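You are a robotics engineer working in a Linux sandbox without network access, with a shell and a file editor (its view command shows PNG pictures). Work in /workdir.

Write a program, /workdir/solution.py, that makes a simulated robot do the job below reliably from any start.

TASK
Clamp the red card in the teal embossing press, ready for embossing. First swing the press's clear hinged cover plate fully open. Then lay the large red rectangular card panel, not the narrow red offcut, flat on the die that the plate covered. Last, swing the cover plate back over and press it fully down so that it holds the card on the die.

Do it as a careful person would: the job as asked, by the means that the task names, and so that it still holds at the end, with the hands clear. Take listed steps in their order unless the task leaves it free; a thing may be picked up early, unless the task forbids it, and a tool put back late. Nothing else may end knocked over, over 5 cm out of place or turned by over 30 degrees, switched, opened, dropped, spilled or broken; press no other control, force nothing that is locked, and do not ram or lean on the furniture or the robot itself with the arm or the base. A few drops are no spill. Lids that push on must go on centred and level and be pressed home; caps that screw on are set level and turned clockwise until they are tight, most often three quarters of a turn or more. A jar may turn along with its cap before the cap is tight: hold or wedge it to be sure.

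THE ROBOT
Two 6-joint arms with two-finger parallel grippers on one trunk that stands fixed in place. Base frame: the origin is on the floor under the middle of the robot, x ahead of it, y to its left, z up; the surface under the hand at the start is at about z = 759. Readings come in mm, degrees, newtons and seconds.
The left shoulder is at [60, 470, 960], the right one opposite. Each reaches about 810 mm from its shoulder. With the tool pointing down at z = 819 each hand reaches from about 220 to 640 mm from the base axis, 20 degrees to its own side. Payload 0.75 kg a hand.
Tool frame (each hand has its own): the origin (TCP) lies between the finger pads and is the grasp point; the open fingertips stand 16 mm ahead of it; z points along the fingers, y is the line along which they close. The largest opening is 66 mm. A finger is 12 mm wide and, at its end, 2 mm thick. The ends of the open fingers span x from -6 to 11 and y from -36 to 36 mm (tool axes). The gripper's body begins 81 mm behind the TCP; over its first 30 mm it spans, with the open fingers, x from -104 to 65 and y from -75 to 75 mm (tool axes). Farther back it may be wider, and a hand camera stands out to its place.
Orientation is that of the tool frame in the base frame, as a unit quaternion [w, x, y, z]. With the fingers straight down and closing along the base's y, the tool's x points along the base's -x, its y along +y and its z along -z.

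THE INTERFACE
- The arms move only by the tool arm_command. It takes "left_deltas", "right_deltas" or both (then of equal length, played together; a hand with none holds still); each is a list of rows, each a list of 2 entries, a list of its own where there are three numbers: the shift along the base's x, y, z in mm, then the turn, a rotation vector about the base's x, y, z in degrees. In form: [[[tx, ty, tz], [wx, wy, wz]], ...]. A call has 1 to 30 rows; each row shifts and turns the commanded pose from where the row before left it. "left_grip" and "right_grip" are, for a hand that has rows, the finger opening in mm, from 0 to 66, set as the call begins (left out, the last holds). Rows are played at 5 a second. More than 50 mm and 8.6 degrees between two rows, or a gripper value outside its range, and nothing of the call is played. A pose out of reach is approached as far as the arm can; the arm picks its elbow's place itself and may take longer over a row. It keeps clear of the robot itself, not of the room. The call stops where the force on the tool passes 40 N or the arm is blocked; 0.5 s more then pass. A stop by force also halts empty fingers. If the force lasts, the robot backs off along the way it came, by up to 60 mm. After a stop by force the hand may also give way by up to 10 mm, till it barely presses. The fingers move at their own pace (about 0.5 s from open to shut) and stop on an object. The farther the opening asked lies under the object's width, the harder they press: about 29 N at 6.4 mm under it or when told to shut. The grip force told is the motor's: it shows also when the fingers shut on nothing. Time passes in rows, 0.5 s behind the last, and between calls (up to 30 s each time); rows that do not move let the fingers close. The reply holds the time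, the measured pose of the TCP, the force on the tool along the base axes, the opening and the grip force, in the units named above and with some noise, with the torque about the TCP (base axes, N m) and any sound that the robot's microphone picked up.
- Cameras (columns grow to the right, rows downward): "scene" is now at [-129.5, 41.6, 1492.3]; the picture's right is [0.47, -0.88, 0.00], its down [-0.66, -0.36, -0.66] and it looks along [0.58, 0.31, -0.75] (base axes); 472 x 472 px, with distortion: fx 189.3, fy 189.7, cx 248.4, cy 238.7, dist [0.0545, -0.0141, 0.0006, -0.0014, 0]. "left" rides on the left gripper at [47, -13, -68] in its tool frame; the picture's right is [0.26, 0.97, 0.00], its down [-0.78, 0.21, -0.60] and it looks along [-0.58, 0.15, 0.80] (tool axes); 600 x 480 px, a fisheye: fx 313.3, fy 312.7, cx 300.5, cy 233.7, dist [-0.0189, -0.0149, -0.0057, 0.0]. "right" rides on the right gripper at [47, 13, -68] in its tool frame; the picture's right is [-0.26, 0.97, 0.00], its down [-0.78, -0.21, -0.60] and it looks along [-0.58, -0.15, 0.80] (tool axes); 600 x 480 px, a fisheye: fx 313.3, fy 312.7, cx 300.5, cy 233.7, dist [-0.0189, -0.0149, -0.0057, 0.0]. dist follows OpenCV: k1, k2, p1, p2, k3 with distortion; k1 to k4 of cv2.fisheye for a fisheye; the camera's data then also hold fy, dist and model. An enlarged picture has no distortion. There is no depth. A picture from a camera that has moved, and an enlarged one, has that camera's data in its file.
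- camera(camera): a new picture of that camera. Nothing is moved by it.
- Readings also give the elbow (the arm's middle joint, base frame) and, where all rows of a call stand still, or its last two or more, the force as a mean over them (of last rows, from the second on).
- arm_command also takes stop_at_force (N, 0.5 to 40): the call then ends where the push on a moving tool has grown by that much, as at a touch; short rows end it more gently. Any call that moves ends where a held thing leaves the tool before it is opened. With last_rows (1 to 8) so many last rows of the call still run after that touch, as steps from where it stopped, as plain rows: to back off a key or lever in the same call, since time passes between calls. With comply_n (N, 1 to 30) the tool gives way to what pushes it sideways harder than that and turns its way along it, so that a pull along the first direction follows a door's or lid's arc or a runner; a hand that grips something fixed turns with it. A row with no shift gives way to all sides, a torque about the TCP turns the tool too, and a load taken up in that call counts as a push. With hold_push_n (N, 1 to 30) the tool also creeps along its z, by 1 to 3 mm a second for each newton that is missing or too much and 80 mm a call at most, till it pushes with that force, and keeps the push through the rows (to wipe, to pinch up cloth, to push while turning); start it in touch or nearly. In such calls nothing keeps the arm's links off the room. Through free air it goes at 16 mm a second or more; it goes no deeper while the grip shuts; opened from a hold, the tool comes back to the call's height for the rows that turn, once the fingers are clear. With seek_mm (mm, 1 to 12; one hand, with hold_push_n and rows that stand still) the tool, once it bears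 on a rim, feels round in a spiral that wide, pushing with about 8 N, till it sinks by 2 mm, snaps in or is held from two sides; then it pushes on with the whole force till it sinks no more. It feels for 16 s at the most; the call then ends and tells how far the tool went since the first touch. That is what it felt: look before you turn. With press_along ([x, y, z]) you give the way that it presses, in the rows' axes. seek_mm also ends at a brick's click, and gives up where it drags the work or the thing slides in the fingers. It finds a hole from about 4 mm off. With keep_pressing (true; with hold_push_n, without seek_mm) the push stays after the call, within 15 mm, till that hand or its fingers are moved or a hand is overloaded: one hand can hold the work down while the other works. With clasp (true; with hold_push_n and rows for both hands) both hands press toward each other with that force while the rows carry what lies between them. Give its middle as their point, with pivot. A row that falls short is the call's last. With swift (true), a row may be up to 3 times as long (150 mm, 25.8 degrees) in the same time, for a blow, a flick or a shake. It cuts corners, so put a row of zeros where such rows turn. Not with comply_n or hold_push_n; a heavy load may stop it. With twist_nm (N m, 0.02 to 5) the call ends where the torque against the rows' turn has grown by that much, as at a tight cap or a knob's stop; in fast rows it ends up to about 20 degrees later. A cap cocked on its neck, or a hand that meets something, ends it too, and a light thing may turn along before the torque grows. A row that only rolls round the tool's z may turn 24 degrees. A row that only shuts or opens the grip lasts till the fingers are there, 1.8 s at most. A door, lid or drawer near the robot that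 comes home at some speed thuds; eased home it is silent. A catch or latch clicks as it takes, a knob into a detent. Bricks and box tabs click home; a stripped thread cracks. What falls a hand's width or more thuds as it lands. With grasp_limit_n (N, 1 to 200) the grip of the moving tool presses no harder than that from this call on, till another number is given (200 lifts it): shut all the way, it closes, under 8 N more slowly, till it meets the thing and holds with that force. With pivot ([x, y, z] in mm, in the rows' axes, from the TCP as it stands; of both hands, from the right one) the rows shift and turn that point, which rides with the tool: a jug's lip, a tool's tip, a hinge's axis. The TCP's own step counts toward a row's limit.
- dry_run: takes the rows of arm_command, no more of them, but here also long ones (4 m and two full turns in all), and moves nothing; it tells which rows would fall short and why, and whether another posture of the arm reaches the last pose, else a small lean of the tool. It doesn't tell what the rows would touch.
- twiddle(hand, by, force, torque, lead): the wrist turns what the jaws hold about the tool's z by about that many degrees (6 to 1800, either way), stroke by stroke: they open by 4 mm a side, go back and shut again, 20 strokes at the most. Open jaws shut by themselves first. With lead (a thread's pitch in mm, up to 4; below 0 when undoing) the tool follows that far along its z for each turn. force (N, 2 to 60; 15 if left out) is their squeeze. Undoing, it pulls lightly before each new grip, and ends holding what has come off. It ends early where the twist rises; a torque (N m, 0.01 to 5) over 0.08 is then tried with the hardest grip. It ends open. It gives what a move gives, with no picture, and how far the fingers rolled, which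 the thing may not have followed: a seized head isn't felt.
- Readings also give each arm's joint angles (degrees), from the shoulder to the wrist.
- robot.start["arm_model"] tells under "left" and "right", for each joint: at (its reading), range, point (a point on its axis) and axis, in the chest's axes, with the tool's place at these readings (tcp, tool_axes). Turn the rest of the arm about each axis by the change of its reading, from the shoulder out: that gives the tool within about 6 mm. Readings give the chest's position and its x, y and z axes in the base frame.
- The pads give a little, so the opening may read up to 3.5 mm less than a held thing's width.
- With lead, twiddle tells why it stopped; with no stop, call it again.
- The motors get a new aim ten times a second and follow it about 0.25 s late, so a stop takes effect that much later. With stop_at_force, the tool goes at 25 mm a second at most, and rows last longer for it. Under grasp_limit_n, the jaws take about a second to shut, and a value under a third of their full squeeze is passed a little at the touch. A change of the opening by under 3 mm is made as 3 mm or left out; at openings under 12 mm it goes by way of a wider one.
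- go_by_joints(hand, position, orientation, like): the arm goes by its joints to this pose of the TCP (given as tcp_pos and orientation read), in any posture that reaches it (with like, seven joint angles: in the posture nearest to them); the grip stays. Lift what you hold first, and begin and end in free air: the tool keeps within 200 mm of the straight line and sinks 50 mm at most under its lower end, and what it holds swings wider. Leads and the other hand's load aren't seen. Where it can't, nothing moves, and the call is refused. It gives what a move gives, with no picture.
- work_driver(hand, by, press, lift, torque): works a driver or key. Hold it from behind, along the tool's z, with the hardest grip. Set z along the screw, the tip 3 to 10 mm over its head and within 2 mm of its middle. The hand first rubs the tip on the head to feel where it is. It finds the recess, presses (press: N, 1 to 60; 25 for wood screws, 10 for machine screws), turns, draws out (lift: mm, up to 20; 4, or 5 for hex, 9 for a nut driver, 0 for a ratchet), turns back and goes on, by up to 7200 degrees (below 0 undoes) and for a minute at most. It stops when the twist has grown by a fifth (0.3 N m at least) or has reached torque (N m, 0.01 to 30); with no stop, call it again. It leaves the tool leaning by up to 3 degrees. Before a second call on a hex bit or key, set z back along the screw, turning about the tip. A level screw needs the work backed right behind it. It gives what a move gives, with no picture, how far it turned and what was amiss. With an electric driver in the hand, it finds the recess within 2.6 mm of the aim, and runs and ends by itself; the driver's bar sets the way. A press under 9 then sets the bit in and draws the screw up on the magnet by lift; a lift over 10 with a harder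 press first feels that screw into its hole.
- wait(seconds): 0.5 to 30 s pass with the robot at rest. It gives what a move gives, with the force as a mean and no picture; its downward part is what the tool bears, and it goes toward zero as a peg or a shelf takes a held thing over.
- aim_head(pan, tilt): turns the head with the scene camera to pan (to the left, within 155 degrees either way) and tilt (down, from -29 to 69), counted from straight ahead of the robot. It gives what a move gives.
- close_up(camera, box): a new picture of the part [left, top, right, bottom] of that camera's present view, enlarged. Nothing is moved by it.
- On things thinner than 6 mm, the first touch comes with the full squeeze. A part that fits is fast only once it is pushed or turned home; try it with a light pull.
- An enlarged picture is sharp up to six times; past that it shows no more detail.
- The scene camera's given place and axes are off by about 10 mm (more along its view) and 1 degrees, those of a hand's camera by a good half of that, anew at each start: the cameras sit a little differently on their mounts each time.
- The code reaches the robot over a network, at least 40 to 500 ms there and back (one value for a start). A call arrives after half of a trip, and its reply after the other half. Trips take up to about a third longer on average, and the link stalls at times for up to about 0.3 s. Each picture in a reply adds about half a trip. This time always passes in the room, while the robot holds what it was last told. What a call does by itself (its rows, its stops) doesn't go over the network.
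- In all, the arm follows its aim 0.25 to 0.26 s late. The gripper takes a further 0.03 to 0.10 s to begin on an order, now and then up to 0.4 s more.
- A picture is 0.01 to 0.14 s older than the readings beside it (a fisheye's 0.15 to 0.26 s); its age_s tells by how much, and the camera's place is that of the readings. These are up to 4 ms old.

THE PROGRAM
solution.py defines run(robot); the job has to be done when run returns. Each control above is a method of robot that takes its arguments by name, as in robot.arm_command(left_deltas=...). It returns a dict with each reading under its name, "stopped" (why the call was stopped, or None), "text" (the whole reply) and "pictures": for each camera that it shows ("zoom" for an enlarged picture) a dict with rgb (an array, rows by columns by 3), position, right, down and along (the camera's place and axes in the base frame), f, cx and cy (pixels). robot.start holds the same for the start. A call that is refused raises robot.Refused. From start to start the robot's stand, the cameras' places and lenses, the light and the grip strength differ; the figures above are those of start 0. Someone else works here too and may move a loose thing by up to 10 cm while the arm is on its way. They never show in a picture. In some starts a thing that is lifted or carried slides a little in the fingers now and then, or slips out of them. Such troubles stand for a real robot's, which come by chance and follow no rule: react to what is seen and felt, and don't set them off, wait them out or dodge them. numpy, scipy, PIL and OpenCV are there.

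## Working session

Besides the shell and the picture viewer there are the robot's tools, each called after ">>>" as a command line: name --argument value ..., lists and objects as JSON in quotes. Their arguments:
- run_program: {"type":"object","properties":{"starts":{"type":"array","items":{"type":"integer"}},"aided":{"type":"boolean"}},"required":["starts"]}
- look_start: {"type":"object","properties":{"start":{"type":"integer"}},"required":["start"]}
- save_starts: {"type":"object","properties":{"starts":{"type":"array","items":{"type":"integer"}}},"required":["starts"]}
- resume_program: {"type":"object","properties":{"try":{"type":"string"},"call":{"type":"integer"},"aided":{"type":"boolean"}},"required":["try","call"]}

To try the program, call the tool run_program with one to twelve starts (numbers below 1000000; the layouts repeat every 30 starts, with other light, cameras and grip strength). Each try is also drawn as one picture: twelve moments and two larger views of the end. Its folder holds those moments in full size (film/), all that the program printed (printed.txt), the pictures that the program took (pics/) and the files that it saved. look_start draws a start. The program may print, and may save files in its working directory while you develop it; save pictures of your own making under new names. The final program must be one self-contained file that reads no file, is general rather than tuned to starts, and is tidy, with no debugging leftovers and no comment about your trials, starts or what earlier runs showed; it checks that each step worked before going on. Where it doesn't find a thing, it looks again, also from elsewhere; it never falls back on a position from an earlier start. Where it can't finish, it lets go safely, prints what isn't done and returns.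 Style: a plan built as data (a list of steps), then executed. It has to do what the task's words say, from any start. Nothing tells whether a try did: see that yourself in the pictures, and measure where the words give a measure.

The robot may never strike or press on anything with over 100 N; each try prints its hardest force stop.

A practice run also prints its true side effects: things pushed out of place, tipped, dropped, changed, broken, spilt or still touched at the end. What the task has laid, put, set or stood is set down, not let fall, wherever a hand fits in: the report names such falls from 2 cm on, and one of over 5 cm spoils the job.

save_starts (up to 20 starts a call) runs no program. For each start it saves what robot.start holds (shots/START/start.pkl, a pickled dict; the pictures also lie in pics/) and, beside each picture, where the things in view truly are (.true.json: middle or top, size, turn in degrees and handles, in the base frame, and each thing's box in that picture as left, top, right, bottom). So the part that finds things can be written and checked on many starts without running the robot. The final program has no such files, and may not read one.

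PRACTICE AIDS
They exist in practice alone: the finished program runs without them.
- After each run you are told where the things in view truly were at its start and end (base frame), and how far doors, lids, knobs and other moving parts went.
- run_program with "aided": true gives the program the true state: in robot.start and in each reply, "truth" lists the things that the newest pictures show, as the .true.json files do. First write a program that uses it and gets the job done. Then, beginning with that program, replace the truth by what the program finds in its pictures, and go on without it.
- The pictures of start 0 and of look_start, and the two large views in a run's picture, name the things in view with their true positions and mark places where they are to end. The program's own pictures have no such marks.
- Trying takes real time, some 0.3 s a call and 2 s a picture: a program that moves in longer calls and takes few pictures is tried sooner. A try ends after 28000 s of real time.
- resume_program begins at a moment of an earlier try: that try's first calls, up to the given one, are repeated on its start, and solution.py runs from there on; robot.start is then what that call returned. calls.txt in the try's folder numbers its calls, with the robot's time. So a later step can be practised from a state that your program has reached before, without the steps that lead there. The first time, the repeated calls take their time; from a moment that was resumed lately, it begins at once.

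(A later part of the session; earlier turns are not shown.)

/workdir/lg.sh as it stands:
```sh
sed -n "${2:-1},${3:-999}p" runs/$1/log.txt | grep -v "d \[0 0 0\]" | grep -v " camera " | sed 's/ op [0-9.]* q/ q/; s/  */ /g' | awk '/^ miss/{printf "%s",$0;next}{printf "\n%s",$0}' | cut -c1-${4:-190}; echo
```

>>> run_program --starts '[2,3,4,5,6,7]' --aided true

```text
start 2: the program ran to its end; ended at 248 s after 197 calls; force stops 0; side effects: none; picture: runs/016_start2/film.png
truly, at the start (base frame, mm): press cover plate middle [403.0, 21.0, 801.0], turned to -0.0 degrees (shut 0.0, open 108.0); card panel middle [400.0, 300.0, 857.0], turned -90.0 degrees; die of the embossing press top [405.0, 20.0, 799.0], turned -90.0 degrees; floating hinge of the press cover middle [405.0, -44.0, 801.0], slid to -0.3 (shut 0.0, open 1.0); pen pot middle [400.0, 300.0, 808.0], turned -90.0 degrees; press bed middle [405.0, 22.0, 794.0], slid to 0.0 (shut 0.0, open 250.0); press crank middle [530.0, 147.0, 809.0], turned to 0.0 degrees (shut 0.0, open 1800.0); roller bearings middle [530.0, 20.0, 823.0], slid to -0.0 (shut 0.0, open 3.0); press roller middle [530.0, 20.0, 820.0], turned to -0.0 degrees (shut 0.0, open 360.0); embossing press middle [530.0, 20.0, 815.0], turned -90.0 degrees; gift tag middle [676.0, 224.0, 769.0], turned -124.0 degrees; cover of the winter card middle [648.0, 380.0, 763.0], turned to -0.0 degrees (shut 0.0, open 170.0)
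truly, at the end (base frame, mm): press cover plate middle [403.0, 21.0, 803.0], turned to -0.0 degrees (shut 0.0, open 108.0); card panel middle [411.0, 16.0, 800.0], turned -91.0 degrees; die of the embossing press top [405.0, 20.0, 799.0], turned -90.0 degrees; pen pot middle [400.0, 300.0, 808.0], turned -90.0 degrees; floating hinge of the press cover middle [405.0, -44.0, 802.0], slid to 0.9 (shut 0.0, open 1.0); press bed middle [405.0, 22.0, 794.0], slid to 0.0 (shut 0.0, open 250.0); paper sheet middle [581.0, 655.0, 761.0], its own corners [[560.0, 782.0, 759.0], [456.0, 688.0, 759.0], [602.0, 528.0, 762.0], [705.0, 622.0, 762.0]], 100% lying open; paper sheet middle [584.0, 660.0, 761.0], its own corners [[560.0, 786.0, 759.0], [459.0, 690.0, 759.0], [607.0, 533.0, 762.0], [708.0, 629.0, 762.0]], 100% lying open; cover of the winter card middle [648.0, 380.0, 763.0], turned to -0.0 degrees (shut 0.0, open 170.0); winter card middle [648.0, 380.0, 762.0], turned -90.0 degrees; roller bearings middle [530.0, 20.0, 823.0], slid to -0.0 (shut 0.0, open 3.0); press roller middle [530.0, 20.0, 820.0], turned to 0.0 degrees (shut 0.0, open 360.0); press crank middle [530.0, 147.0, 809.0], turned to 0.1 degrees (shut 0.0, open 1800.0); embossing press middle [530.0, 20.0, 815.0], turned -90.0 degrees; gift tag middle [696.0, 535.0, 771.0], turned -76.0 degrees; craft mat middle [700.0, 400.0, 760.0], turned -90.0 degrees
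truly, parts that move: press cover plate turns from 0 (shut) to 108 (open) degrees: -0 at the start, -0 to 108 on the way, -0 at the end; floating hinge of the press cover slides from 0 (shut) to 1 (open) mm: -0.3 at the start, -0.6 to 1.2 on the way, 0.9 at the end; press bed slides from 0 (shut) to 250 (open) mm: 0 at the start, 0 to 0 on the way, 0 at the end; press crank turns from 0 (shut) to 1800 (open) degrees: 0 at the start, 0 to 0.1 on the way, 0.1 at the end; roller bearings slides from 0 (shut) to 3 (open) mm: -0 at the start, -0 to -0 on the way, -0 at the end; press roller turns from 0 (shut) to 360 (open) degrees: -0 at the start, -0 to -0 on the way, 0 at the end; cover of the winter card turns from 0 (shut) to 170 (open) degrees: -0 at the start, -0 to -0 on the way, -0 at the end
take the card: the left hand does not see the card where it was
swing the cover plate open: the right hand does not see the press
swing the cover plate open: the right hand does not see the press
swing the cover plate open: the right hand does not see the press
Not done: swing the cover plate open; seat the card in the die's frame; swing the cover plate back; press the cover plate down

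start 3: the program ran to its end; ended at 244 s after 144 calls; force stops 0; side effects: none; picture: runs/016_start3/film.png
truly, at the start (base frame, mm): press cover plate middle [403.0, 71.0, 801.0], turned to -0.0 degrees (shut 0.0, open 108.0); card panel middle [400.0, 350.0, 857.0], turned -90.0 degrees; die of the embossing press top [405.0, 70.0, 799.0], turned -90.0 degrees; floating hinge of the press cover middle [405.0, 6.0, 801.0], slid to -0.3 (shut 0.0, open 1.0); press bed middle [405.0, 72.0, 794.0], slid to 0.0 (shut 0.0, open 250.0); pen pot middle [400.0, 350.0, 808.0], turned -90.0 degrees; roller bearings middle [530.0, 70.0, 823.0], slid to -0.0 (shut 0.0, open 3.0); press roller middle [530.0, 70.0, 820.0], turned to -0.0 degrees (shut 0.0, open 360.0); press crank middle [530.0, 196.0, 809.0], turned to 0.0 degrees (shut 0.0, open 1800.0); embossing press middle [530.0, 70.0, 815.0], turned -90.0 degrees
truly, at the end (base frame, mm): press cover plate middle [403.0, 71.0, 802.0], turned to 0.0 degrees (shut 0.0, open 108.0); card panel middle [406.0, 68.0, 799.0], turned -88.0 degrees; die of the embossing press top [405.0, 70.0, 799.0], turned -90.0 degrees; press bed middle [405.0, 72.0, 794.0], slid to 0.0 (shut 0.0, open 250.0); pen pot middle [400.0, 350.0, 808.0], turned -90.0 degrees; press crank middle [530.0, 196.0, 809.0], turned to 0.1 degrees (shut 0.0, open 1800.0); floating hinge of the press cover middle [405.0, 6.0, 802.0], slid to 0.1 (shut 0.0, open 1.0); roller bearings middle [530.0, 70.0, 823.0], slid to -0.0 (shut 0.0, open 3.0); press roller middle [530.0, 70.0, 820.0], turned to 0.0 degrees (shut 0.0, open 360.0); embossing press middle [530.0, 70.0, 815.0], turned -90.0 degrees; gift tag middle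 [676.0, 273.0, 769.0], turned -124.0 degrees; cover of the winter card middle [648.0, 430.0, 763.0], turned to -0.0 degrees (shut 0.0, open 170.0); winter card middle [648.0, 430.0, 762.0], turned -90.0 degrees
truly, parts that move: press cover plate turns from 0 (shut) to 108 (open) degrees: -0 at the start, -0 to 108 on the way, 0 at the end; floating hinge of the press cover slides from 0 (shut) to 1 (open) mm: -0.3 at the start, -0.6 to 1.2 on the way, 0.1 at the end; press bed slides from 0 (shut) to 250 (open) mm: 0 at the start, 0 to 0 on the way, 0 at the end; roller bearings slides from 0 (shut) to 3 (open) mm: -0 at the start, -0 to -0 on the way, -0 at the end; press roller turns from 0 (shut) to 360 (open) degrees: -0 at the start, -0 to -0 on the way, 0 at the end; press crank turns from 0 (shut) to 1800 (open) degrees: 0 at the start, 0 to 0.1 on the way, 0.1 at the end; cover of the winter card turns from 0 (shut) to 170 (open) degrees: -0 at the start, -0 to -0 on the way, -0 at the end
The card is clamped on the die.

start 4: the program ran to its end; ended at 251 s after 157 calls; force stops 0; side effects: none; picture: runs/016_start4/film.png
truly, at the start (base frame, mm): press cover plate middle [403.0, -29.0, 801.0], turned to -0.0 degrees (shut 0.0, open 108.0); card panel middle [400.0, 250.0, 857.0], turned -90.0 degrees; die of the embossing press top [405.0, -30.0, 799.0], turned -90.0 degrees; floating hinge of the press cover middle [405.0, -94.0, 801.0], slid to -0.3 (shut 0.0, open 1.0); press bed middle [405.0, -28.0, 794.0], slid to 0.0 (shut 0.0, open 250.0); roller bearings middle [530.0, -30.0, 823.0], slid to -0.0 (shut 0.0, open 3.0); press roller middle [530.0, -30.0, 820.0], turned to -0.0 degrees (shut 0.0, open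 360.0); pen pot middle [400.0, 250.0, 808.0], turned -90.0 degrees; embossing press middle [530.0, -30.0, 815.0], turned -90.0 degrees; press crank middle [530.0, 97.0, 809.0], turned to 0.0 degrees (shut 0.0, open 1800.0)
truly, at the end (base frame, mm): press cover plate middle [403.0, -29.0, 802.0], turned to 0.0 degrees (shut 0.0, open 108.0); card panel middle [400.0, -34.0, 799.0], turned -90.0 degrees; die of the embossing press top [405.0, -30.0, 799.0], turned -90.0 degrees; floating hinge of the press cover middle [405.0, -94.0, 802.0], slid to 0.1 (shut 0.0, open 1.0); pen pot middle [400.0, 250.0, 808.0], turned -90.0 degrees; press bed middle [405.0, -28.0, 794.0], slid to 0.0 (shut 0.0, open 250.0); roller bearings middle [530.0, -30.0, 823.0], slid to -0.0 (shut 0.0, open 3.0); press roller middle [530.0, -30.0, 820.0], turned to 0.0 degrees (shut 0.0, open 360.0); paper sheet middle [581.0, 605.0, 761.0], its own corners [[560.0, 732.0, 759.0], [456.0, 638.0, 759.0], [602.0, 478.0, 762.0], [705.0, 572.0, 762.0]], 100% lying open; paper sheet middle [584.0, 610.0, 761.0], its own corners [[560.0, 736.0, 759.0], [459.0, 640.0, 759.0], [607.0, 483.0, 762.0], [708.0, 579.0, 762.0]], 100% lying open; embossing press middle [530.0, -30.0, 815.0], turned -90.0 degrees
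truly, parts that move: press cover plate turns from 0 (shut) to 108 (open) degrees: -0 at the start, -0 to 108 on the way, 0 at the end; floating hinge of the press cover slides from 0 (shut) to 1 (open) mm: -0.3 at the start, -0.6 to 0.1 on the way, 0.1 at the end; press bed slides from 0 (shut) to 250 (open) mm: 0 at the start, 0 to 0 on the way, 0 at the end; roller bearings slides from 0 (shut) to 3 (open) mm: -0 at the start, -0 to -0 on the way, -0 at the end; press roller turns from 0 (shut) to 360 (open) degrees: -0 at the start, -0 to -0 on the way, 0 at the end; press crank turns from 0 (shut) to 1800 (open) degrees: 0 at the start, 0 to 0.1 on the way, 0.1 at the end; cover of the winter card turns from 0 (shut) to 170 (open) degrees: -0 at the start, -0 to -0 on the way, -0 at the end
The card is clamped on the die.

start 5: the program ran to its end; ended at 220 s after 141 calls; force stops 0; side effects: none; picture: runs/016_start5/film.png
truly, at the start (base frame, mm): press cover plate middle [403.0, 21.0, 801.0], turned to -0.0 degrees (shut 0.0, open 108.0); card panel middle [400.0, 300.0, 857.0], turned -90.0 degrees; die of the embossing press top [405.0, 20.0, 799.0], turned -90.0 degrees; press bed middle [405.0, 22.0, 794.0], slid to 0.0 (shut 0.0, open 250.0); roller bearings middle [530.0, 20.0, 823.0], slid to -0.0 (shut 0.0, open 3.0); press roller middle [530.0, 20.0, 820.0], turned to -0.0 degrees (shut 0.0, open 360.0); embossing press middle [530.0, 20.0, 815.0], turned -90.0 degrees; pen pot middle [400.0, 300.0, 808.0], turned -90.0 degrees; press crank middle [530.0, 147.0, 809.0], turned to 0.0 degrees (shut 0.0, open 1800.0)
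truly, at the end (base frame, mm): press cover plate middle [403.0, 21.0, 802.0], turned to 0.0 degrees (shut 0.0, open 108.0); card panel middle [407.0, 16.0, 799.0], turned -89.0 degrees; die of the embossing press top [405.0, 20.0, 799.0], turned -90.0 degrees; pen pot middle [400.0, 300.0, 808.0], turned -90.0 degrees; press bed middle [405.0, 22.0, 794.0], slid to 0.0 (shut 0.0, open 250.0); press crank middle [530.0, 147.0, 809.0], turned to 0.2 degrees (shut 0.0, open 1800.0); floating hinge of the press cover middle [405.0, -44.0, 802.0], slid to 0.1 (shut 0.0, open 1.0); roller bearings middle [530.0, 20.0, 823.0], slid to -0.0 (shut 0.0, open 3.0); press roller middle [530.0, 20.0, 820.0], turned to -0.0 degrees (shut 0.0, open 360.0); embossing press middle [530.0, 20.0, 815.0], turned -90.0 degrees; gift tag middle [676.0, 224.0, 769.0], turned -124.0 degrees; cover of the winter card middle [648.0, 380.0, 763.0], turned to -0.0 degrees (shut 0.0, open 170.0); winter card middle [648.0, 380.0, 762.0], turned -90.0 degrees
truly, parts that move: press cover plate turns from 0 (shut) to 108 (open) degrees: -0 at the start, -0 to 108 on the way, 0 at the end; press bed slides from 0 (shut) to 250 (open) mm: 0 at the start, 0 to 0 on the way, 0 at the end; roller bearings slides from 0 (shut) to 3 (open) mm: -0 at the start, -0 to -0 on the way, -0 at the end; press roller turns from 0 (shut) to 360 (open) degrees: -0 at the start, -0 to -0 on the way, -0 at the end; press crank turns from 0 (shut) to 1800 (open) degrees: 0 at the start, 0 to 0.2 on the way, 0.2 at the end; floating hinge of the press cover slides from 0 (shut) to 1 (open) mm: -0.3 at the start, -0.6 to 1.2 on the way, 0.1 at the end; cover of the winter card turns from 0 (shut) to 170 (open) degrees: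 -0 at the start, -0 to -0 on the way, -0 at the end
The card is clamped on the die.

start 6: the program ran to its end; ended at 196 s after 137 calls; force stops 0; side effects: none; picture: runs/016_start6/film.png
truly, at the start (base frame, mm): press cover plate middle [403.0, 71.0, 801.0], turned to -0.0 degrees (shut 0.0, open 108.0); card panel middle [400.0, 350.0, 857.0], turned -90.0 degrees; die of the embossing press top [405.0, 70.0, 799.0], turned -90.0 degrees; floating hinge of the press cover middle [405.0, 6.0, 801.0], slid to -0.3 (shut 0.0, open 1.0); press bed middle [405.0, 72.0, 794.0], slid to 0.0 (shut 0.0, open 250.0); pen pot middle [400.0, 350.0, 808.0], turned -90.0 degrees; roller bearings middle [530.0, 70.0, 823.0], slid to -0.0 (shut 0.0, open 3.0); press roller middle [530.0, 70.0, 820.0], turned to -0.0 degrees (shut 0.0, open 360.0); embossing press middle [530.0, 70.0, 815.0], turned -90.0 degrees; press crank middle [530.0, 197.0, 809.0], turned to 0.0 degrees (shut 0.0, open 1800.0)
truly, at the end (base frame, mm): press cover plate middle [403.0, 71.0, 802.0], turned to 0.0 degrees (shut 0.0, open 108.0); card panel middle [402.0, 68.0, 799.0], turned -88.0 degrees; die of the embossing press top [405.0, 70.0, 799.0], turned -90.0 degrees; pen pot middle [400.0, 350.0, 808.0], turned -90.0 degrees; floating hinge of the press cover middle [405.0, 6.0, 802.0], slid to 0.1 (shut 0.0, open 1.0); press bed middle [405.0, 72.0, 794.0], slid to 0.0 (shut 0.0, open 250.0); press crank middle [530.0, 197.0, 809.0], turned to 0.1 degrees (shut 0.0, open 1800.0)
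truly, parts that move: press cover plate turns from 0 (shut) to 108 (open) degrees: -0 at the start, -0 to 108 on the way, 0 at the end; floating hinge of the press cover slides from 0 (shut) to 1 (open) mm: -0.3 at the start, -0.6 to 1.1 on the way, 0.1 at the end; press bed slides from 0 (shut) to 250 (open) mm: 0 at the start, 0 to 0 on the way, 0 at the end; roller bearings slides from 0 (shut) to 3 (open) mm: -0 at the start, -0 to -0 on the way, -0 at the end; press roller turns from 0 (shut) to 360 (open) degrees: -0 at the start, -0 to -0 on the way, 0 at the end; press crank turns from 0 (shut) to 1800 (open) degrees: 0 at the start, 0 to 0.1 on the way, 0.1 at the end; cover of the winter card turns from 0 (shut) to 170 (open) degrees: -0 at the start, -0 to -0 on the way, -0 at the end
The card is clamped on the die.

start 7: the program ran to its end; ended at 192 s after 144 calls; force stops 0; side effects: none; picture: runs/016_start7/film.png
truly, at the start (base frame, mm): press cover plate middle [403.0, -29.0, 801.0], turned to -0.0 degrees (shut 0.0, open 108.0); card panel middle [400.0, 250.0, 857.0], turned -90.0 degrees; die of the embossing press top [405.0, -30.0, 799.0], turned -90.0 degrees; pen pot middle [400.0, 250.0, 808.0], turned -90.0 degrees; press crank middle [530.0, 97.0, 809.0], turned to 0.0 degrees (shut 0.0, open 1800.0); floating hinge of the press cover middle [405.0, -94.0, 801.0], slid to -0.3 (shut 0.0, open 1.0); press bed middle [405.0, -28.0, 794.0], slid to 0.0 (shut 0.0, open 250.0); roller bearings middle [530.0, -30.0, 823.0], slid to -0.0 (shut 0.0, open 3.0); press roller middle [530.0, -30.0, 820.0], turned to -0.0 degrees (shut 0.0, open 360.0); embossing press middle [530.0, -30.0, 815.0], turned -90.0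 degrees; cover of the winter card middle [648.0, 330.0, 763.0], turned to -0.0 degrees (shut 0.0, open 170.0); gift tag middle [676.0, 174.0, 769.0], turned -124.0 degrees
truly, at the end (base frame, mm): press cover plate middle [403.0, -29.0, 802.0], turned to 0.0 degrees (shut 0.0, open 108.0); card panel middle [410.0, -35.0, 799.0], turned -90.0 degrees; die of the embossing press top [405.0, -30.0, 799.0], turned -90.0 degrees; pen pot middle [400.0, 250.0, 808.0], turned -90.0 degrees; press crank middle [530.0, 97.0, 809.0], turned to 0.1 degrees (shut 0.0, open 1800.0); press bed middle [405.0, -28.0, 794.0], slid to 0.0 (shut 0.0, open 250.0); floating hinge of the press cover middle [405.0, -94.0, 802.0], slid to 0.1 (shut 0.0, open 1.0); roller bearings middle [530.0, -30.0, 823.0], slid to -0.0 (shut 0.0, open 3.0); press roller middle [530.0, -30.0, 820.0], turned to 0.0 degrees (shut 0.0, open 360.0); embossing press middle [530.0, -30.0, 815.0], turned -90.0 degrees; gift tag middle [676.0, 174.0, 769.0], turned -124.0 degrees; cover of the winter card middle [648.0, 330.0, 763.0], turned to -0.0 degrees (shut 0.0, open 170.0); winter card middle [648.0, 330.0, 762.0], turned -90.0 degrees
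truly, parts that move: press cover plate turns from 0 (shut) to 108 (open) degrees: -0 at the start, -0 to 108 on the way, 0 at the end; press crank turns from 0 (shut) to 1800 (open) degrees: 0 at the start, 0 to 0.1 on the way, 0.1 at the end; floating hinge of the press cover slides from 0 (shut) to 1 (open) mm: -0.3 at the start, -0.6 to 0.1 on the way, 0.1 at the end; press bed slides from 0 (shut) to 250 (open) mm: 0 at the start, 0 to 0 on the way, 0 at the end; roller bearings slides from 0 (shut) to 3 (open) mm: -0 at the start, -0 to -0 on the way, -0 at the end; press roller turns from 0 (shut) to 360 (open) degrees: -0 at the start, -0 to -0 on the way, 0 at the end; cover of the winter card turns from 0 (shut) to 170 (open) degrees: -0 at the start, -0 to -0 on the way, -0 at the end
The card is clamped on the die.
```

```bash
cd /workdir; python3 summ.py 016; sh lg.sh 016_start2 | grep -E "STEP|SURVEY|fit|close_up" | sed -n '12,200p' | cut -c1-150
```

```text
016_start2 GOTSTLCOSOSOSX laid ['([5.4, -4.2, -0.0], -0.8)'] ['([5.8, -4.1, 0.0], -1.0)'] F21#42 low [(0.75, 'fit04', 'press'), (0.74, 'fit10', 'press'), (0.51, 'fit13', 'card_'), (0.74, 'fit14', 'press'), (0.78, 'fit17', 'card_'), (0.74, 'fit23', 'press')] ['#99 t  ["left hand out of reach, approached as far as the arm can: row 11 (row 11: the arm can\'t take that pose fro', "#131   ['heard: thud']", '#152   ["right hand out of reach, approached as far as the arm can: row 4 (row 4: the arm would meet the robot\'s bo']
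      take the card: the left hand does not see the card where it was
      swing the cover plate open: the right hand does not see the press
      swing the cover plate open: the right hand does not see the press
      swing the cover plate open: the right hand does not see the press
      Not done: swing the cover plate open; seat the card in the die's frame; swing the cover plate back; press the cover plate down
016_start3 GOTLCP laid ['([0.9, -2.2, -0.0], 1.7)'] ['([0.8, -2.0, 0.0], 1.7)'] F25#139 low [(0.77, 'fit04', 'press'), (0.74, 'fit10', 'press'), (0.75, 'fit19', 'press'), (0.73, 'fit28', 'press'), (0.76, 'fit34', 'press'), (0.78, 'fit37', 'press')] ["#95 t  ['left hand out of reach, approached as far as the arm can: row 10 (row 10: joint 4 at its end (1 is at the ", "#127   ['heard: thud']"]
016_start4 GOTLNCP laid ['([6.4, -0.8, -0.0], -1.8)'] ['([-5.5, -3.7, 0.0], -0.1)'] F32#152 low [(0.76, 'fit04', 'press'), (0.77, 'fit10', 'press'), (0.76, 'fit19', 'press'), (0.73, 'fit28', 'press'), (0.73, 'fit33', 'press'), (0.7, 'fit34', 'press')] ['#20 t  ["right hand out of reach, approached as far as the arm can: row 2 (row 2: the arm would meet the robot\'s bo', "#91 t  ['left hand out of reach, approached as far as the arm can: row 14 (row 14: joint 4 at its end (1 is at the ", "#140   ['heard: thud']"]
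016_start5 GOTLCP laid ['([1.8, -4.1, -0.0], 0.9)'] ['([1.7, -3.9, 0.0], 0.9)'] F30#136 low [(0.75, 'fit04', 'press'), (0.74, 'fit10', 'press'), (0.74, 'fit19', 'press'), (0.72, 'fit28', 'press'), (0.74, 'fit37', 'press'), (0.77, 'fit39', 'press')] ['#93 t  ["left hand out of reach, approached as far as the arm can: row 10 (row 10: the arm can\'t take that pose fro', "#124   ['heard: thud']"]
016_start6 GOTLCP laid ['([-3.4, -2.2, -0.0], 2.4)'] ['([-3.4, -2.0, 0.0], 2.4)'] F27#132 low [(0.77, 'fit04', 'press'), (0.73, 'fit10', 'press'), (0.73, 'fit19', 'press'), (0.73, 'fit28', 'press'), (0.76, 'fit37', 'press'), (0.75, 'fit41', 'press')] ["#120   ['heard: thud']"]
016_start7 GOTLCP laid ['([5.1, -5.1, -0.0], 0.1)'] ['([5.1, -4.9, 0.0], 0.1)'] F30#139 low [(0.76, 'fit02', 'finge'), (0.75, 'fit05', 'press'), (0.72, 'fit11', 'press'), (0.73, 'fit20', 'press'), (0.69, 'fit29', 'press'), (0.66, 'fit38', 'press')] ['#95 t  ["left hand out of reach, approached as far as the arm can: row 11 (row 11: the arm can\'t take that pose fro', '#96 t  ["left hand out of reach, approached as far as the arm can: row 1 (row 1: the arm can\'t take that pose from ']
 fit07 press_outline 0.91 shift [-0.4 -0.9 -0.6] turn [-0.5 0.6 -0.1] at [370.5 31. 797.1] 0.4s
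 fit08 press_outline 0.97 shift [ 0.3 -0.7 -0.5] turn [-0.3 0.2 0.1] at [371.7 31.9 798.1] 0.3s
 fit09 press_outline 0.82 shift [ 0. -0.4 0.3] turn [-0.1 0.1 0.1] at [371.5 32.4 799.2] 0.3s
 #46 close_up scene cover 108.0 bed 0.0 card [400.0, 300.0, 857.0] -90.0 0
 fit10 press_outline 0.74 shift [ 0. 0.1 -0. ] turn [-0.1 0. -0. ] at [371.5 32.8 799. ] 0.9s
 fit11 press_outline 0.98 shift [ 0.7 0.1 -0.9] turn [-0.1 -0.2 -0.1] at [372.2 32.8 798.1] 0.9s
 #48 close_up scene cover 108.0 bed 0.0 card [400.0, 300.0, 857.0] -90.0 0
 fit12 card_outline 1.00 shift [ 16.1 8.7 -21.2] turn [-0.2 -0.1 -0.9] at [362.7 312.7 856.4] 0.2s
SURVEY angle 108.0 loose ([362.7, 312.7, 856.4], 0.7) held False laid None pressed False
STEP take the card
 fit13 card_outline 0.51 shift [-1.5 1.6 -2. ] turn [0.2 1.8 1.1] at [359.4 315.8 852.3] 0.5s
STEP see how things stand
 #55 close_up scene cover 108.0 bed 0.0 card [400.0, 300.0, 857.0] -90.0 0
 fit14 press_outline 0.74 shift [-0.6 -0. 0.8] turn [-0.1 0.3 0. ] at [370.9 32.8 799.8] 0.9s
 fit15 press_outline 0.99 shift [ 0.1 -0. -0.1] turn [ 0. -0. 0.] at [371.6 32.8 798.9] 0.9s
 #57 close_up scene cover 108.0 bed 0.0 card [400.0, 300.0, 857.0] -90.0 0
 fit16 card_outline 1.00 shift [ 14.8 7.9 -19.5] turn [-0.2 -0.1 -2.2] at [362.7 312.7 856.5] 0.2s
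SURVEY angle 108.0 loose ([362.7, 312.7, 856.5], 0.7) held False laid None pressed False
STEP take the card
 fit17 card_outline 0.78 shift [37.9 17.9 14.2] turn [ 2.8 -1.4 4.2] at [407.5 340.2 869.2] 0.5s
 fit18 card_outline 1.00 shift [ 13. -13.5 -15.2] turn [-0.8 0.8 -1.1] at [373.5 297.3 841.3] 0.2s
 fit19 card_outline 1.00 shift [ 0.1 -0.8 -2. ] turn [ 0.1 -0. -0.1] at [362.6 311.9 854.3] 0.2s
 fit20 card_outline 0.97 shift [-0.6 -0.3 -1.8] turn [ 0.2 -0. -0.6] at [361.3 311.8 854.4] 0.0s
 #70 close_up scene cover 108.0 bed 0.0 card [400.0, 300.0, 857.0] -90.0 0
 fit21 card_outline 1.00 shift [ 0.1 -0. -0. ] turn [-0.1 -0.1 0. ] at [362.7 312.7 856.5] 0.3s
 fit22 card_outline 1.00 shift [-0.5 -0.2 -1.4] turn [ 0.1 0.2 -0.8] at [360.3 313.1 880.4] 0.1s
 #78 close_up scene cover 108.0 bed 0.0 card [398.0, 302.0, 880.0] -90.0 1
 fit23 press_outline 0.74 shift [-0.7 -0. 0.9] turn [-0.1 0.3 0. ] at [370.8 32.8 799.9] 0.8s
 fit24 press_outline 0.98 shift [-0. -0. 0.1] turn [-0. 0. -0.] at [371.5 32.8 799.1] 0.8s
 #79 close_up scene cover 108.0 bed 0.0 card [398.0, 302.0, 880.0] -90.0 1
 fit25 card_outline 0.96 shift [-1.1 0.6 -0.3] turn [ 0.1 -0. 0.8] at [359.2 313.7 880.1] 0.3s
SURVEY angle 108.0 loose ([362.7, 312.7, 856.5], 0.7) held True laid None pressed False
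STEP lay the card on the die
 fit26 press_outline 0.99 shift [-0.9 -0.1 3. ] turn [-1.8 0.8 -0.1] at [369.2 29.8 802.7] 0.4s
 #83 close_up scene cover 108.0 bed 0.0 card [413.0, 19.0, 864.0] -91.0 18
 fit27 card_outline 0.95 shift [2.8 0.3 0.6] turn [-0.5 -0.6 0.4] at [378.7 32. 864.9] 0.3s
 fit28 press_outline 1.00 shift [ 1.2 -0.2 -0.1] turn [ 0.5 -0.6 0.2] at [373.5 33.3 799. ] 0.3s
 #87 close_up scene cover 108.0 bed 0.0 card [408.0, 18.0, 835.0] -91.0 16
 fit29 card_outline 0.96 shift [ 0.7 0.1 -0.2] turn [ 0.4 -0.3 0. ] at [374.2 31.4 835. ] 0.3s
 fit30 press_outline 1.00 shift [-0.3 -0.2 0.4] turn [ 0.2 -0.4 0.1] at [371.5 32.8 799.6] 0.0s
 #91 close_up scene cover 108.0 bed 0.0 card [409.0, 17.0, 823.0] -91.0 16
 fit31 card_outline 0.95 shift [ 0. -0.7 0.8] turn [ 0. -0.4 0.1] at [374.6 29.8 823.4] 0.3s
 #101 close_up scene cover 108.0 bed 0.0 card [411.0, 16.0, 800.0] -91.0 0
 fit32 press_outline 0.71 shift [-1.1 -0.1 2.5] turn [-0.2 -0.6 -0.1] at [370.4 32.7 801.5] 0.8s
 fit33 press_outline 0.98 shift [-0.9 -0.1 1.8] turn [-0.2 -0.3 -0.1] at [370.7 32.7 800.8] 0.8s
 #103 close_up scene cover 108.0 bed 0.0 card [411.0, 16.0, 800.0] -91.0 0
 fit34 card_outline 1.00 shift [ 3.1 -0. -4.3] turn [-0.1 -0.1 -0.1] at [377.8 28.4 798.5] 0.2s
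 #104 close_up scene cover 108.0 bed 0.0 card [411.0, 16.0, 800.0] -91.0 0
 fit35 card_outline 1.00 shift [-0.3 0.1 -0. ] turn [-0. -0. 0.] at [377.4 28.5 799. ] 0.3s
SURVEY angle 108.0 loose ([362.7, 312.7, 856.5], 0.7) held False laid ([5.4, -4.2, -0.0], -0.8) pressed False
STEP swing the cover plate back
 fit36 press_outline 0.92 shift [3.2 6.3 2.9] turn [ 1.9 -3.1 -0.9] at [386. 42.4 813.5] 0.7s
 fit37 press_outline 0.93 shift [ 1.7 -1. 1.9] turn [-0.2 1. 0.6] at [370.6 32.7 798.1] 0.4s
 fit38 press_outline 0.96 shift [-0.7 0.4 -0.6] turn [-0.5 0.2 0.1] at [371. 32.6 798. ] 0.2s
 fit39 press_outline 0.92 shift [-3.4 -2.1 -1.5] turn [-0.4 0.8 0.3] at [368. 30.9 796.3] 0.2s
 #135 close_up scene cover -0.0 bed 0.0 card [411.0, 16.0, 800.0] -91.0 0
 fit40 press_outline 0.91 shift [ 0. -0.1 -0.3] turn [0.5 0.4 0.1] at [372. 32.6 798.7] 0.9s
 fit41 press_outline 0.71 shift [ 0.2 0. -0.5] turn [0.2 0.1 0. ] at [372.2 32.7 798.5] 0.8s
 #136 close_up scene cover -0.0 bed 0.0 card [411.0, 16.0, 800.0] -91.0 0
 fit42 card_outline 0.80 shift [0.5 0.1 0. ] turn [-0. 0. -0.1] at [377.7 28.5 799. ] 0.3s
SURVEY angle -0.5 loose ([362.7, 312.7, 856.5], 0.7) held False laid ([5.8, -4.1, 0.0], -1.0) pressed False
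STEP swing the cover plate open
 fit43 press_outline 0.77 shift [-1.5 -2.1 -1.8] turn [-0.2 0.4 -0.3] at [369.5 29.3 796.2] 0.9s
 fit44 press_outline 0.75 shift [ 0.9 -0.6 0.5] turn [-0.2 0.9 0. ] at [371.8 31.8 797.4] 0.4s
 fit45 press_outline 0.75 shift [ 0.3 -0.2 -0.8] turn [-0.1 -0.3 -0.3] at [372.3 31.6 798.9] 0.3s
 fit46 press_outline 0.55 shift [-0.5 -0.7 1.4] turn [-0.9 0.4 0.7] at [371.3 33.1 799.7] 0.3s
STEP see how things stand
 #157 close_up scene cover -0.0 bed 0.0 card [411.0, 16.0, 800.0] -91.0 0
 fit47 press_outline 0.90 shift [-0.1 -0.1 0.1] turn [ 0. 0. -0.] at [371.7 32.5 799.1] 0.8s
 fit48 press_outline 0.72 shift [ 0. 0.1 -0.1] turn [-0.3 -0.2 -0. ] at [371.9 32.7 798.9] 0.8s
 #158 close_up scene cover -0.0 bed 0.0 card [411.0, 16.0, 800.0] -91.0 0
 fit49 card_outline 0.76 shift [0.1 0.1 0. ] turn [-0. 0. 0.] at [377.7 28.6 799. ] 0.3s
SURVEY angle -0.5 loose ([362.7, 312.7, 856.5], 0.7) held False laid ([5.9, -4.0, 0.0], -1.0) pressed False
STEP swing the cover plate open
 fit50 press_outline 0.74 shift [-0.9 1. 0.5] turn [ 0.5 -0.5 0.3] at [372. 35.3 800.9] 0.9s
 fit51 press_outline 0.76 shift [ 0.6 -0.8 0.2] turn [-0.3 0.9 -0. ] at [371.5 31.3 797.2] 0.4s
 fit52 press_outline 0.74 shift [ 0.3 -0.2 -0.9] turn [-0.3 -0.5 -0.3] at [372.3 31.5 799.2] 0.3s
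 fit53 press_outline 0.56 shift [-0.6 -0.7 1.4] turn [-0.8 0.6 0.8] at [371.2 33.2 799.3] 0.3s
STEP see how things stand
 #174 close_up scene cover -0.0 bed 0.0 card [411.0, 16.0, 800.0] -91.0 0
 fit54 press_outline 0.90 shift [-0. 0. 0.1] turn [ 0. 0. -0.] at [371.8 32.5 799.1] 0.9s
 fit55 press_outline 0.72 shift [ 0.2 0.2 -0.2] turn [-0.3 -0.2 -0. ] at [372. 32.7 798.8] 0.8s
 #175 close_up scene cover -0.0 bed 0.0 card [411.0, 16.0, 800.0] -91.0 0
 fit56 card_outline 0.76 shift [-0.1 -0. 0. ] turn [-0. 0. 0.] at [377.7 28.5 799. ] 0.3s
SURVEY angle -0.5 loose ([362.7, 312.7, 856.5], 0.7) held False laid ([5.8, -4.1, 0.0], -0.9) pressed False
STEP swing the cover plate open
 fit57 press_outline 0.73 shift [-0.7 0.8 0.7] turn [ 0.5 -0.3 0.4] at [371.5 35.2 800.3] 0.9s
 fit58 press_outline 0.75 shift [ 0.2 -0.7 0.1] turn [-0.2 0.7 -0. ] at [371.2 31.5 797.4] 0.4s
 fit59 press_outline 0.75 shift [ 0.7 -0. -0.8] turn [-0.3 -0.4 -0.3] at [372.7 31.6 799.1] 0.3s
 fit60 press_outline 0.59 shift [-0.7 -0.7 1.6] turn [-0.5 0.9 0.9] at [371. 33.4 798.8] 0.3s
STEP see how things stand
 #196 close_up scene cover -0.0 bed 0.0 card [411.0, 16.0, 800.0] -91.0 0
 fit61 press_outline 0.91 shift [ 0. 0. -0.] turn [-0. -0. 0.] at [371.8 32.5 799. ] 0.8s
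 fit62 press_outline 0.73 shift [ 0.2 0.2 -0.2] turn [-0.3 -0.2 -0. ] at [372. 32.7 798.8] 0.8s
 #197 close_up scene cover -0.0 bed 0.0 card [411.0, 16.0, 800.0] -91.0 0
 fit63 card_outline 0.79 shift [0. 0. 0.] turn [-0. 0. -0.] at [377.7 28.6 799. ] 0.3s
SURVEY angle -0.5 loose ([362.7, 312.7, 856.5], 0.7) held False laid ([5.8, -4.1, 0.0], -1.0) pressed False
STEP let go
```

```bash
cd /workdir && for s in 2 3 4 5 6 7; do echo "== $s"; grep -B3 -A1 "thud" runs/016_start$s/log.txt | sed 's/ op [0-9.]* q.*\]  *\[/ [/; s/  */ /g' | cut -c1-120 | grep -v miss ; grep "out of reach" runs/016_start$s/log.txt | sed 's/ F \[.*q \[/ q [/; s/  */ /g; s/hand out of reach, approached as far as the arm can//' | cut -c1-260; done
```

```text
== 2
 #130 t162.1 r d [ -3.8 0.8 -11. ] p [297.9, 48.6, 810.4] F [-2.8, -9.0, 6.6] op 26.2 q [ 73 39 105 47 -31 61] 
 #131 t163.2 r d [-0.2 1.5 -2.3] p [297.4, 49.9, 807.8] F [-3.8, -11.9, 6.0] ['heard: thud']
 #99 t124.8 l d [ 12. 381.7 190.9] p [343.4, 191.8, 947.9] q [ 45 -9 138 128 -1 -37] ["left : row 11 (row 11: the arm can't take that pose from this posture; short by 10.0 mm and 1.0 degrees)"]
 #152 t190.2 r d [-33.9 -25.9 196.1] p [271.2, 18.1, 808.5] q [ 76 36 114 47 -35 62] ["right : row 4 (row 4: the arm would meet the robot's body; short by 5.0 mm and 0.0 degrees)"]
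 #171 t218.6 r d [-33.6 -26.3 195.8] p [271.8, 17.2, 806.1] q [ 76 36 114 47 -35 62] ["right : row 4 (row 4: the arm would meet the robot's body; short by 9.0 mm and 0.0 degrees)"]
 #193 t243.5 r d [-33.6 -26.5 193.2] p [270.8, 17.5, 808.1] q [ 76 36 114 47 -35 63] ["right : row 4 (row 4: the arm would meet the robot's body; short by 6.0 mm and 0.0 degrees)"]
== 3
 #126 t202.9 r d [ -8. -1.1 -30.9] p [302.2, 83.2, 822.5] F [2.4, 1.7, 3.5] op 26.2 q [ 75 42 96 61 -30 58] 
 #127 t204.7 r d [ 0.5 6.4 -3.1] p [300.0, 86.8, 815.2] F [-3.0, -11.4, 6.5] ['heard: thud']
 #95 t153.9 l d [-23.3 349.3 189.7] p [308.7, 202.4, 950.3] q [ 48 -16 143 168 -3 -75] ['left : row 10 (row 10: joint 4 at its end (1 is at the shoulder); short by 8.0 mm and 1.0 degrees)']
== 4
 #139 t215.2 r d [ -3.2 -2. -24.3] p [292.1, -3.0, 832.2] F [1.0, 3.4, 5.7] op 26.0 q [ 72 32 119 41 -38 72] 
 #140 t216.8 r d [-2.1 6.4 -5.2] p [289.7, -2.2, 823.1] F [-3.3, -10.5, 8.2] ['heard: thud']
 #20 t36.7 r d [ 8.6 9. -30.5] p [268.5, -25.1, 852.4] q [ 75 25 125 44 -38 66] ["right : row 2 (row 2: the arm would meet the robot's body; short by 4.0 mm and 0.0 degrees)"]
 #91 t137.9 l d [-23.2 457. 193.2] p [329.0, 180.4, 960.3] q [ 48 -11 139 145 -1 -51] ['left : row 14 (row 14: joint 4 at its end (1 is at the shoulder); short by 31.0 mm and 3.0 degrees)']
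== 5
 #123 t182.8 r d [ -8.3 -0.2 -27.8] p [305.0, 27.9, 825.9] F [1.1, 3.5, 4.1] op 25.9 q [ 73 36 108 55 -34 62] 
 #124 t184.4 r d [ 0.4 4.7 -4.1] p [302.9, 29.0, 818.6] F [-2.4, -10.0, 5.5] ['heard: thud']
 #93 t140.0 l d [-39.6 358.1 191.8] p [321.1, 187.4, 959.5] q [ 49 -13 141 64 -3 28] ["left : row 10 (row 10: the arm can't take that pose from this posture; short by 6.0 mm and 1.0 degrees)"]
== 6
 #119 t160.7 r d [ -8.3 -0.6 -32.7] p [302.0, 81.8, 825.3] F [0.8, 0.4, 4.4] op 26.0 q [ 75 42 96 65 -30 54] 
 #120 t162.2 r d [ 2.8 4.3 -2.1] p [303.1, 82.8, 820.2] F [-4.4, -12.5, 6.6] ['heard: thud']
== 7
 #95 t121.7 l d [-17.2 409. 185.6] p [325.5, 170.1, 967.9] q [ 49 -11 138 84 -2 12] ["left : row 11 (row 11: the arm can't take that pose from this posture; short by 6.0 mm and 1.0 degrees)"]
 #96 t122.6 l d [-0.1 27.9 6.2] p [325.0, 173.2, 969.6] q [ 49 -12 139 78 -2 17] ["left : row 1 (row 1: the arm can't take that pose from this posture; short by 25.0 mm and 3.0 degrees)"]
```

```bash
cd /workdir && sh lg.sh 016_start3 | sed -n '/STEP swing the cover plate back/,$p' | cut -c1-170 | grep -v close_up; sh lg.sh 016_start4 | sed -n '/STEP seat/,/SURVEY/p' | cut -c1-170
```

```text
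STEP swing the cover plate back
 #101 t162.7 r d [-26. 230.2 -57.4] p [257.1, -30.1, 974.7] F [1.2, -15.5, -1.4] q [ 85 23 90 125 -74 116]  miss [ 1.1 -0.6 -1.6] [-1.4 -0.3 -0.2]
 fit32 press_outline 0.98 shift [-4.3 1.9 -5.7] turn [ 1.3 -2.2 0.3] at [410.7 73. 801.7] 0.6s
 #104 t167.2 r d [ 4.4 0.9 -67.6] p [260.3, -28.2, 908.9] F [-0.7, 4.1, 5.0] q [ 85 28 96 118 -67 130]  miss [-1.2 -0.6 -1.8] [0.2 0.1 0.1]
 fit33 press_outline 0.97 shift [ 0.6 -0.1 1.4] turn [ 0.2 0.3 -0.1] at [409. 66.2 799.9] 0.3s
 #107 t172.4 r d [44.5 4.7 -2.1] p [303.6, -24.9, 905.6] F [-4.3, -13.1, 3.1] q [ 80 30 93 117 -63 126]  miss [1.6 2.8 3.4] [ 0. 0.1 -0.1]
 #108 t173.9 r d [-4.6 -5.4 -7.4] p [301.2, -28.0, 900.1] F [0.3, 4.3, 4.6] q [ 80 30 95 117 -63 128]  miss [-0.8 -0.3 -2.1] [0.1 0.1 0. ]
 #110 t177.5 r d [ 1.6 17.2 8.7] p [301.7, -12.6, 906.8] F [-1.6, -15.3, 1.3] q [ 80 32 90 118 -64 126]  miss [-0.3 0.6 2.8] [ 0.3 -0.1 0.1]
 #111 t179.2 r d [ 1.1 13.4 -1.9] p [302.4, 0.5, 905.0] F [-1.7, -17.0, 1.4] q [ 80 34 86 119 -65 117]  miss [-0.4 -0.3 0.1] [ 0.1 0.3 -0.2]
 #112 t180.9 r d [ 1.2 14.4 -1.3] p [304.0, 14.8, 902.2] F [-2.7, -17.4, 1.5] q [ 80 37 82 119 -66 109]  miss [ 0.4 -0.1 -1.5] [-0. 0.1 -0.2]
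 #113 t182.7 r d [ 0.4 13.8 -1.8] p [303.9, 30.4, 899.6] F [-1.7, -17.2, 1.6] q [ 81 40 77 119 -68 101]  miss [-0.5 1.8 -0.8] [0.1 0.1 0.2]
 #114 t184.7 r d [ 1.9 11.5 -3.7] p [306.8, 41.0, 896.2] F [-2.5, -17.2, 3.3] q [ 81 42 74 118 -68 94]  miss [ 1.5 -0.6 1. ] [-0.2 -0.3 0.2]
 #115 t186.5 r d [ -0.8 10.3 -12.9] p [305.7, 53.2, 886.6] F [0.9, -0.1, 4.3] q [ 81 43 75 116 -64 88]  miss [-1.2 0.2 -1.3] [-0.1 0.3 0.3]
 #116 t188.4 r d [ 5.5 8.7 -7.1] p [308.4, 63.3, 880.6] F [-1.5, 3.3, 4.9] q [ 81 44 75 113 -61 82]  miss [-0.1 0.1 1.1] [ 0.2 -0. -0.1]
 fit34 press_outline 0.76 shift [ 0.1 -1.2 2.3] turn [-0.3 -0.4 -0.3] at [409.5 64.2 801.9] 0.2s
 #119 t191.9 r d [ 1.7 7.9 -8.1] p [310.9, 70.4, 871.7] F [-1.4, 2.0, 4.1] q [ 81 45 76 109 -58 75]  miss [ 0.7 -0.7 -0.5] [ 0. 0.1 -0.2]
 #120 t193.6 r d [ 1.2 7.6 -10.8] p [311.7, 77.9, 857.8] F [0.1, 5.1, 3.3] q [ 80 45 80 104 -51 68]  miss [-0.4 -0.1 -3.1] [-0.2 0.4 0.2]
 #121 t195.5 r d [ 3.1 8.3 13.4] p [312.0, 83.9, 850.9] F [0.9, 18.4, -8.5] q [ 78 44 85 94 -43 63]  miss [-2.1 1.6 2.4] [0.3 0.7 0.5]
 fit35 press_outline 0.95 shift [ 1.5 -1.6 0.6] turn [-0.1 1.4 0.5] at [409.1 65.5 797.3] 0.2s
 #124 t199.1 r d [ -1.5 -1. -12.2] p [311.0, 83.2, 837.9] F [2.1, 16.4, -9.4] q [ 76 42 90 82 -34 59]  miss [ 0.5 0.4 -0.9] [-0.1 0.7 0.4]
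 #125 t201.0 r d [-6.4 0. -8.1] p [307.0, 81.9, 829.3] F [3.1, 15.8, -10.6] q [ 74 41 95 65 -29 61]  miss [ 2.4 -1.3 -0.5] [0.3 0.8 0.1]
 #126 t202.9 r d [ -8. -1.1 -30.9] p [302.2, 83.2, 822.5] F [2.4, 1.7, 3.5] q [ 75 42 96 61 -30 58]  miss [ 0.2 -1.6 1.8] [-0. -0.1 -0.2]
 #127 t204.7 r d [ 0.5 6.4 -3.1] p [300.0, 86.8, 815.2] F [-3.0, -11.4, 6.5] q [ 75 43 95 59 -30 56] ['heard: thud'] miss [-1.5 1.5 0.7] [ 0.1 -0. 0.5]
 #128 t206.2 r d [ 1.4 -1.9 -4.1] p [301.7, 85.9, 813.5] F [-1.0, -5.5, 5.8] q [ 75 44 95 60 -30 54]  miss [0.4 0.6 2.1] [ 0.4 0.1 -0.1]
 #129 t208.5 r d [-14. -12.6 18.9] p [288.5, 71.3, 813.6] F [4.3, 12.2, -8.2] q [ 76 42 100 58 -32 57]  miss [ 0.9 -0.4 0.1] [-0.4 -0.1 -0.1]
 #130 t213.6 r d [ -8.8 -334. 204.9] p [283.4, -254.6, 1039.1] F [5.1, 9.9, 1.5] q [ 70 -32 143 112 -47 51]  miss [ 6.8 6.1 20. ] [-0.1 -1.1 -1.6]
 fit36 press_outline 0.92 shift [-0.1 -0.1 0. ] turn [0.1 0.2 0.1] at [408.7 66.2 799. ] 0.9s
 fit37 press_outline 0.78 shift [ 0. 0. -0.2] turn [0. 0.2 0. ] at [408.8 66.3 798.8] 0.9s
 fit38 card_outline 0.96 shift [-0.1 0.2 0. ] turn [ 0. -0. 0.] at [409.5 64.2 799. ] 0.3s
SURVEY angle -0.5 loose ([404.0, 346.7, 855.8], -0.0) held False laid ([0.7, -2.0, 0.0], 1.8) pressed False
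STEP press the cover plate down
 #134 t222.2 r d [ 12.9 315.3 -180.7] p [293.0, 54.3, 853.7] F [-4.2, -10.8, 5.8] q [ 73 32 101 85 -21 28]  miss [-0.4 -0.4 -4.3] [-0.5 0.9 0.3]
 fit39 press_outline 0.87 shift [1.9 1.7 1.4] turn [-1.2 1. -0.8] at [409.8 65.1 798.3] 0.4s
 #137 t226.0 r d [ 37.3 37. -14.7] p [329.7, 90.8, 841.0] F [-5.5, -13.7, 4.5] q [ 70 41 87 101 -20 10]  miss [-0.8 -1. 1.5] [ 0.2 0.2 -0.2]
 #138 t227.9 r d [ 1. 1.2 -21.2] p [330.6, 91.5, 818.6] F [-5.5, -11.6, 6.8] q [ 70 44 87 93 -20 18]  miss [ 0.1 -0.3 -0.9] [ 0.1 -0.2 0.1]
 #140 t234.5 r d [ 3.2 4. 96.1] p [332.5, 94.7, 852.6] F [1.1, 2.5, -6.0] q [ 70 40 86 106 -21 5]  miss [ -2.8 -8.3 -32.7] [-3. 1.5 -0.9]
 #141 t240.0 r d [ -56. -357.6 162.8] p [281.3, -255.5, 1045.2] F [3.4, 9.3, 0.6] q [ 71 -32 141 115 -50 47]  miss [ 2.8 3.5 24.5] [-0.4 -1.7 -1.4]
 fit40 press_outline 0.93 shift [ 0. 0. -0.] turn [-0. -0. 0.] at [408.8 66.2 799. ] 0.8s
 fit41 press_outline 0.77 shift [ 0.2 0.1 -0.3] turn [-0.1 -0. -0. ] at [408.9 66.3 798.7] 0.8s
 fit42 card_outline 0.97 shift [ 0. -0.1 0. ] turn [ 0. -0. -0.] at [409.5 64.2 799. ] 0.3s
SURVEY angle -0.5 loose ([404.0, 346.7, 855.8], -0.0) held False laid ([0.8, -2.0, 0.0], 1.7) pressed True
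The card is clamped on the die.

STEP seat the card in the die's frame
 #98 t148.2 l d [ 27.5 -35.3 -90.9] p [408.8, -3.4, 887.7] F [-12.0, 16.4, 0.8] q [54 36 73 -2 48 8]  miss [-2.9 0.1 0.4] [ 0.3 0. -0.4]
 fit32 press_outline 1.00 shift [-12.9 -3.5 2.1] turn [-0.4 0.6 -1. ] at [392.5 -47.7 801.1] 1.0s
 #101 t152.4 l d [-13.2 -0.9 -48.8] p [401.9, -7.0, 844.6] F [1.6, -0.5, 5.7] q [55 39 76 -1 41 9]  miss [3.1 0.3 0.4] [-0.3 -0.2 0.4]
 fit33 press_outline 0.73 shift [-11.5 0. -0.7] turn [-0.1 0.2 1.8] at [395.5 -43.4 798.3] 0.3s
 #104 t156.0 l d [-13.7 0.1 -17.3] p [386.2, -6.5, 825.7] F [-1.7, 2.5, 3.4] q [56 39 80 -3 38 13]  miss [-1.1 0.4 -0.8] [ 0. -0.2 -0.3]
 #106 t161.2 l d [-3.9 -4. 21.7] p [387.5, -10.4, 818.3] F [7.8, -5.8, 10.0] q [57 40 82 -6 33 18]  miss [ 7.2 -2.1 -0.6] [-1.4 -1.5 0.4]
 #107 t163.4 l d [ 1.3 -2.8 74. ] p [381.0, -7.9, 858.8] F [-0.2, 2.9, -9.2] q [57 36 78 -5 43 17]  miss [ -6.5 2.5 -29.5] [2.7 1.8 0.2]
 #108 t167.4 l d [-30. 33. 131.6] p [354.6, 18.3, 994.3] F [-0.3, 1.4, -9.0] q [58 21 76 -4 60 16]  miss [ 3.9 -7.1 3.7] [-0.2 -0.2 -0. ]
 #111 close_up scene cover 108.0 bed 0.0 card [400.0, -34.0, 799.0] -90.0 0
 fit34 press_outline 0.70 shift [-0.1 -0. -0.6] turn [0.1 0.5 0. ] at [406.5 -43.5 798.4] 0.7s
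 fit35 press_outline 0.99 shift [ 0.6 -0.1 -1.6] turn [0.2 0.3 0. ] at [407.2 -43.5 797.4] 0.7s
 #113 close_up scene cover 108.0 bed 0.0 card [400.0, -34.0, 799.0] -90.0 0
 fit36 card_outline 1.00 shift [1.9 0.3 3.5] turn [-0.1 0.1 0.1] at [400.7 -47.3 799. ] 0.2s
 #114 close_up scene cover 108.0 bed 0.0 card [400.0, -34.0, 799.0] -90.0 0
 fit37 card_outline 1.00 shift [ 0.1 0. -0. ] turn [-0. 0.1 0. ] at [400.8 -47.2 799. ] 0.3s
SURVEY angle 108.0 loose ([404.5, 236.5, 856.7], -0.8) held False laid ([-5.2, -3.9, -0.0], -0.0) pressed False
```

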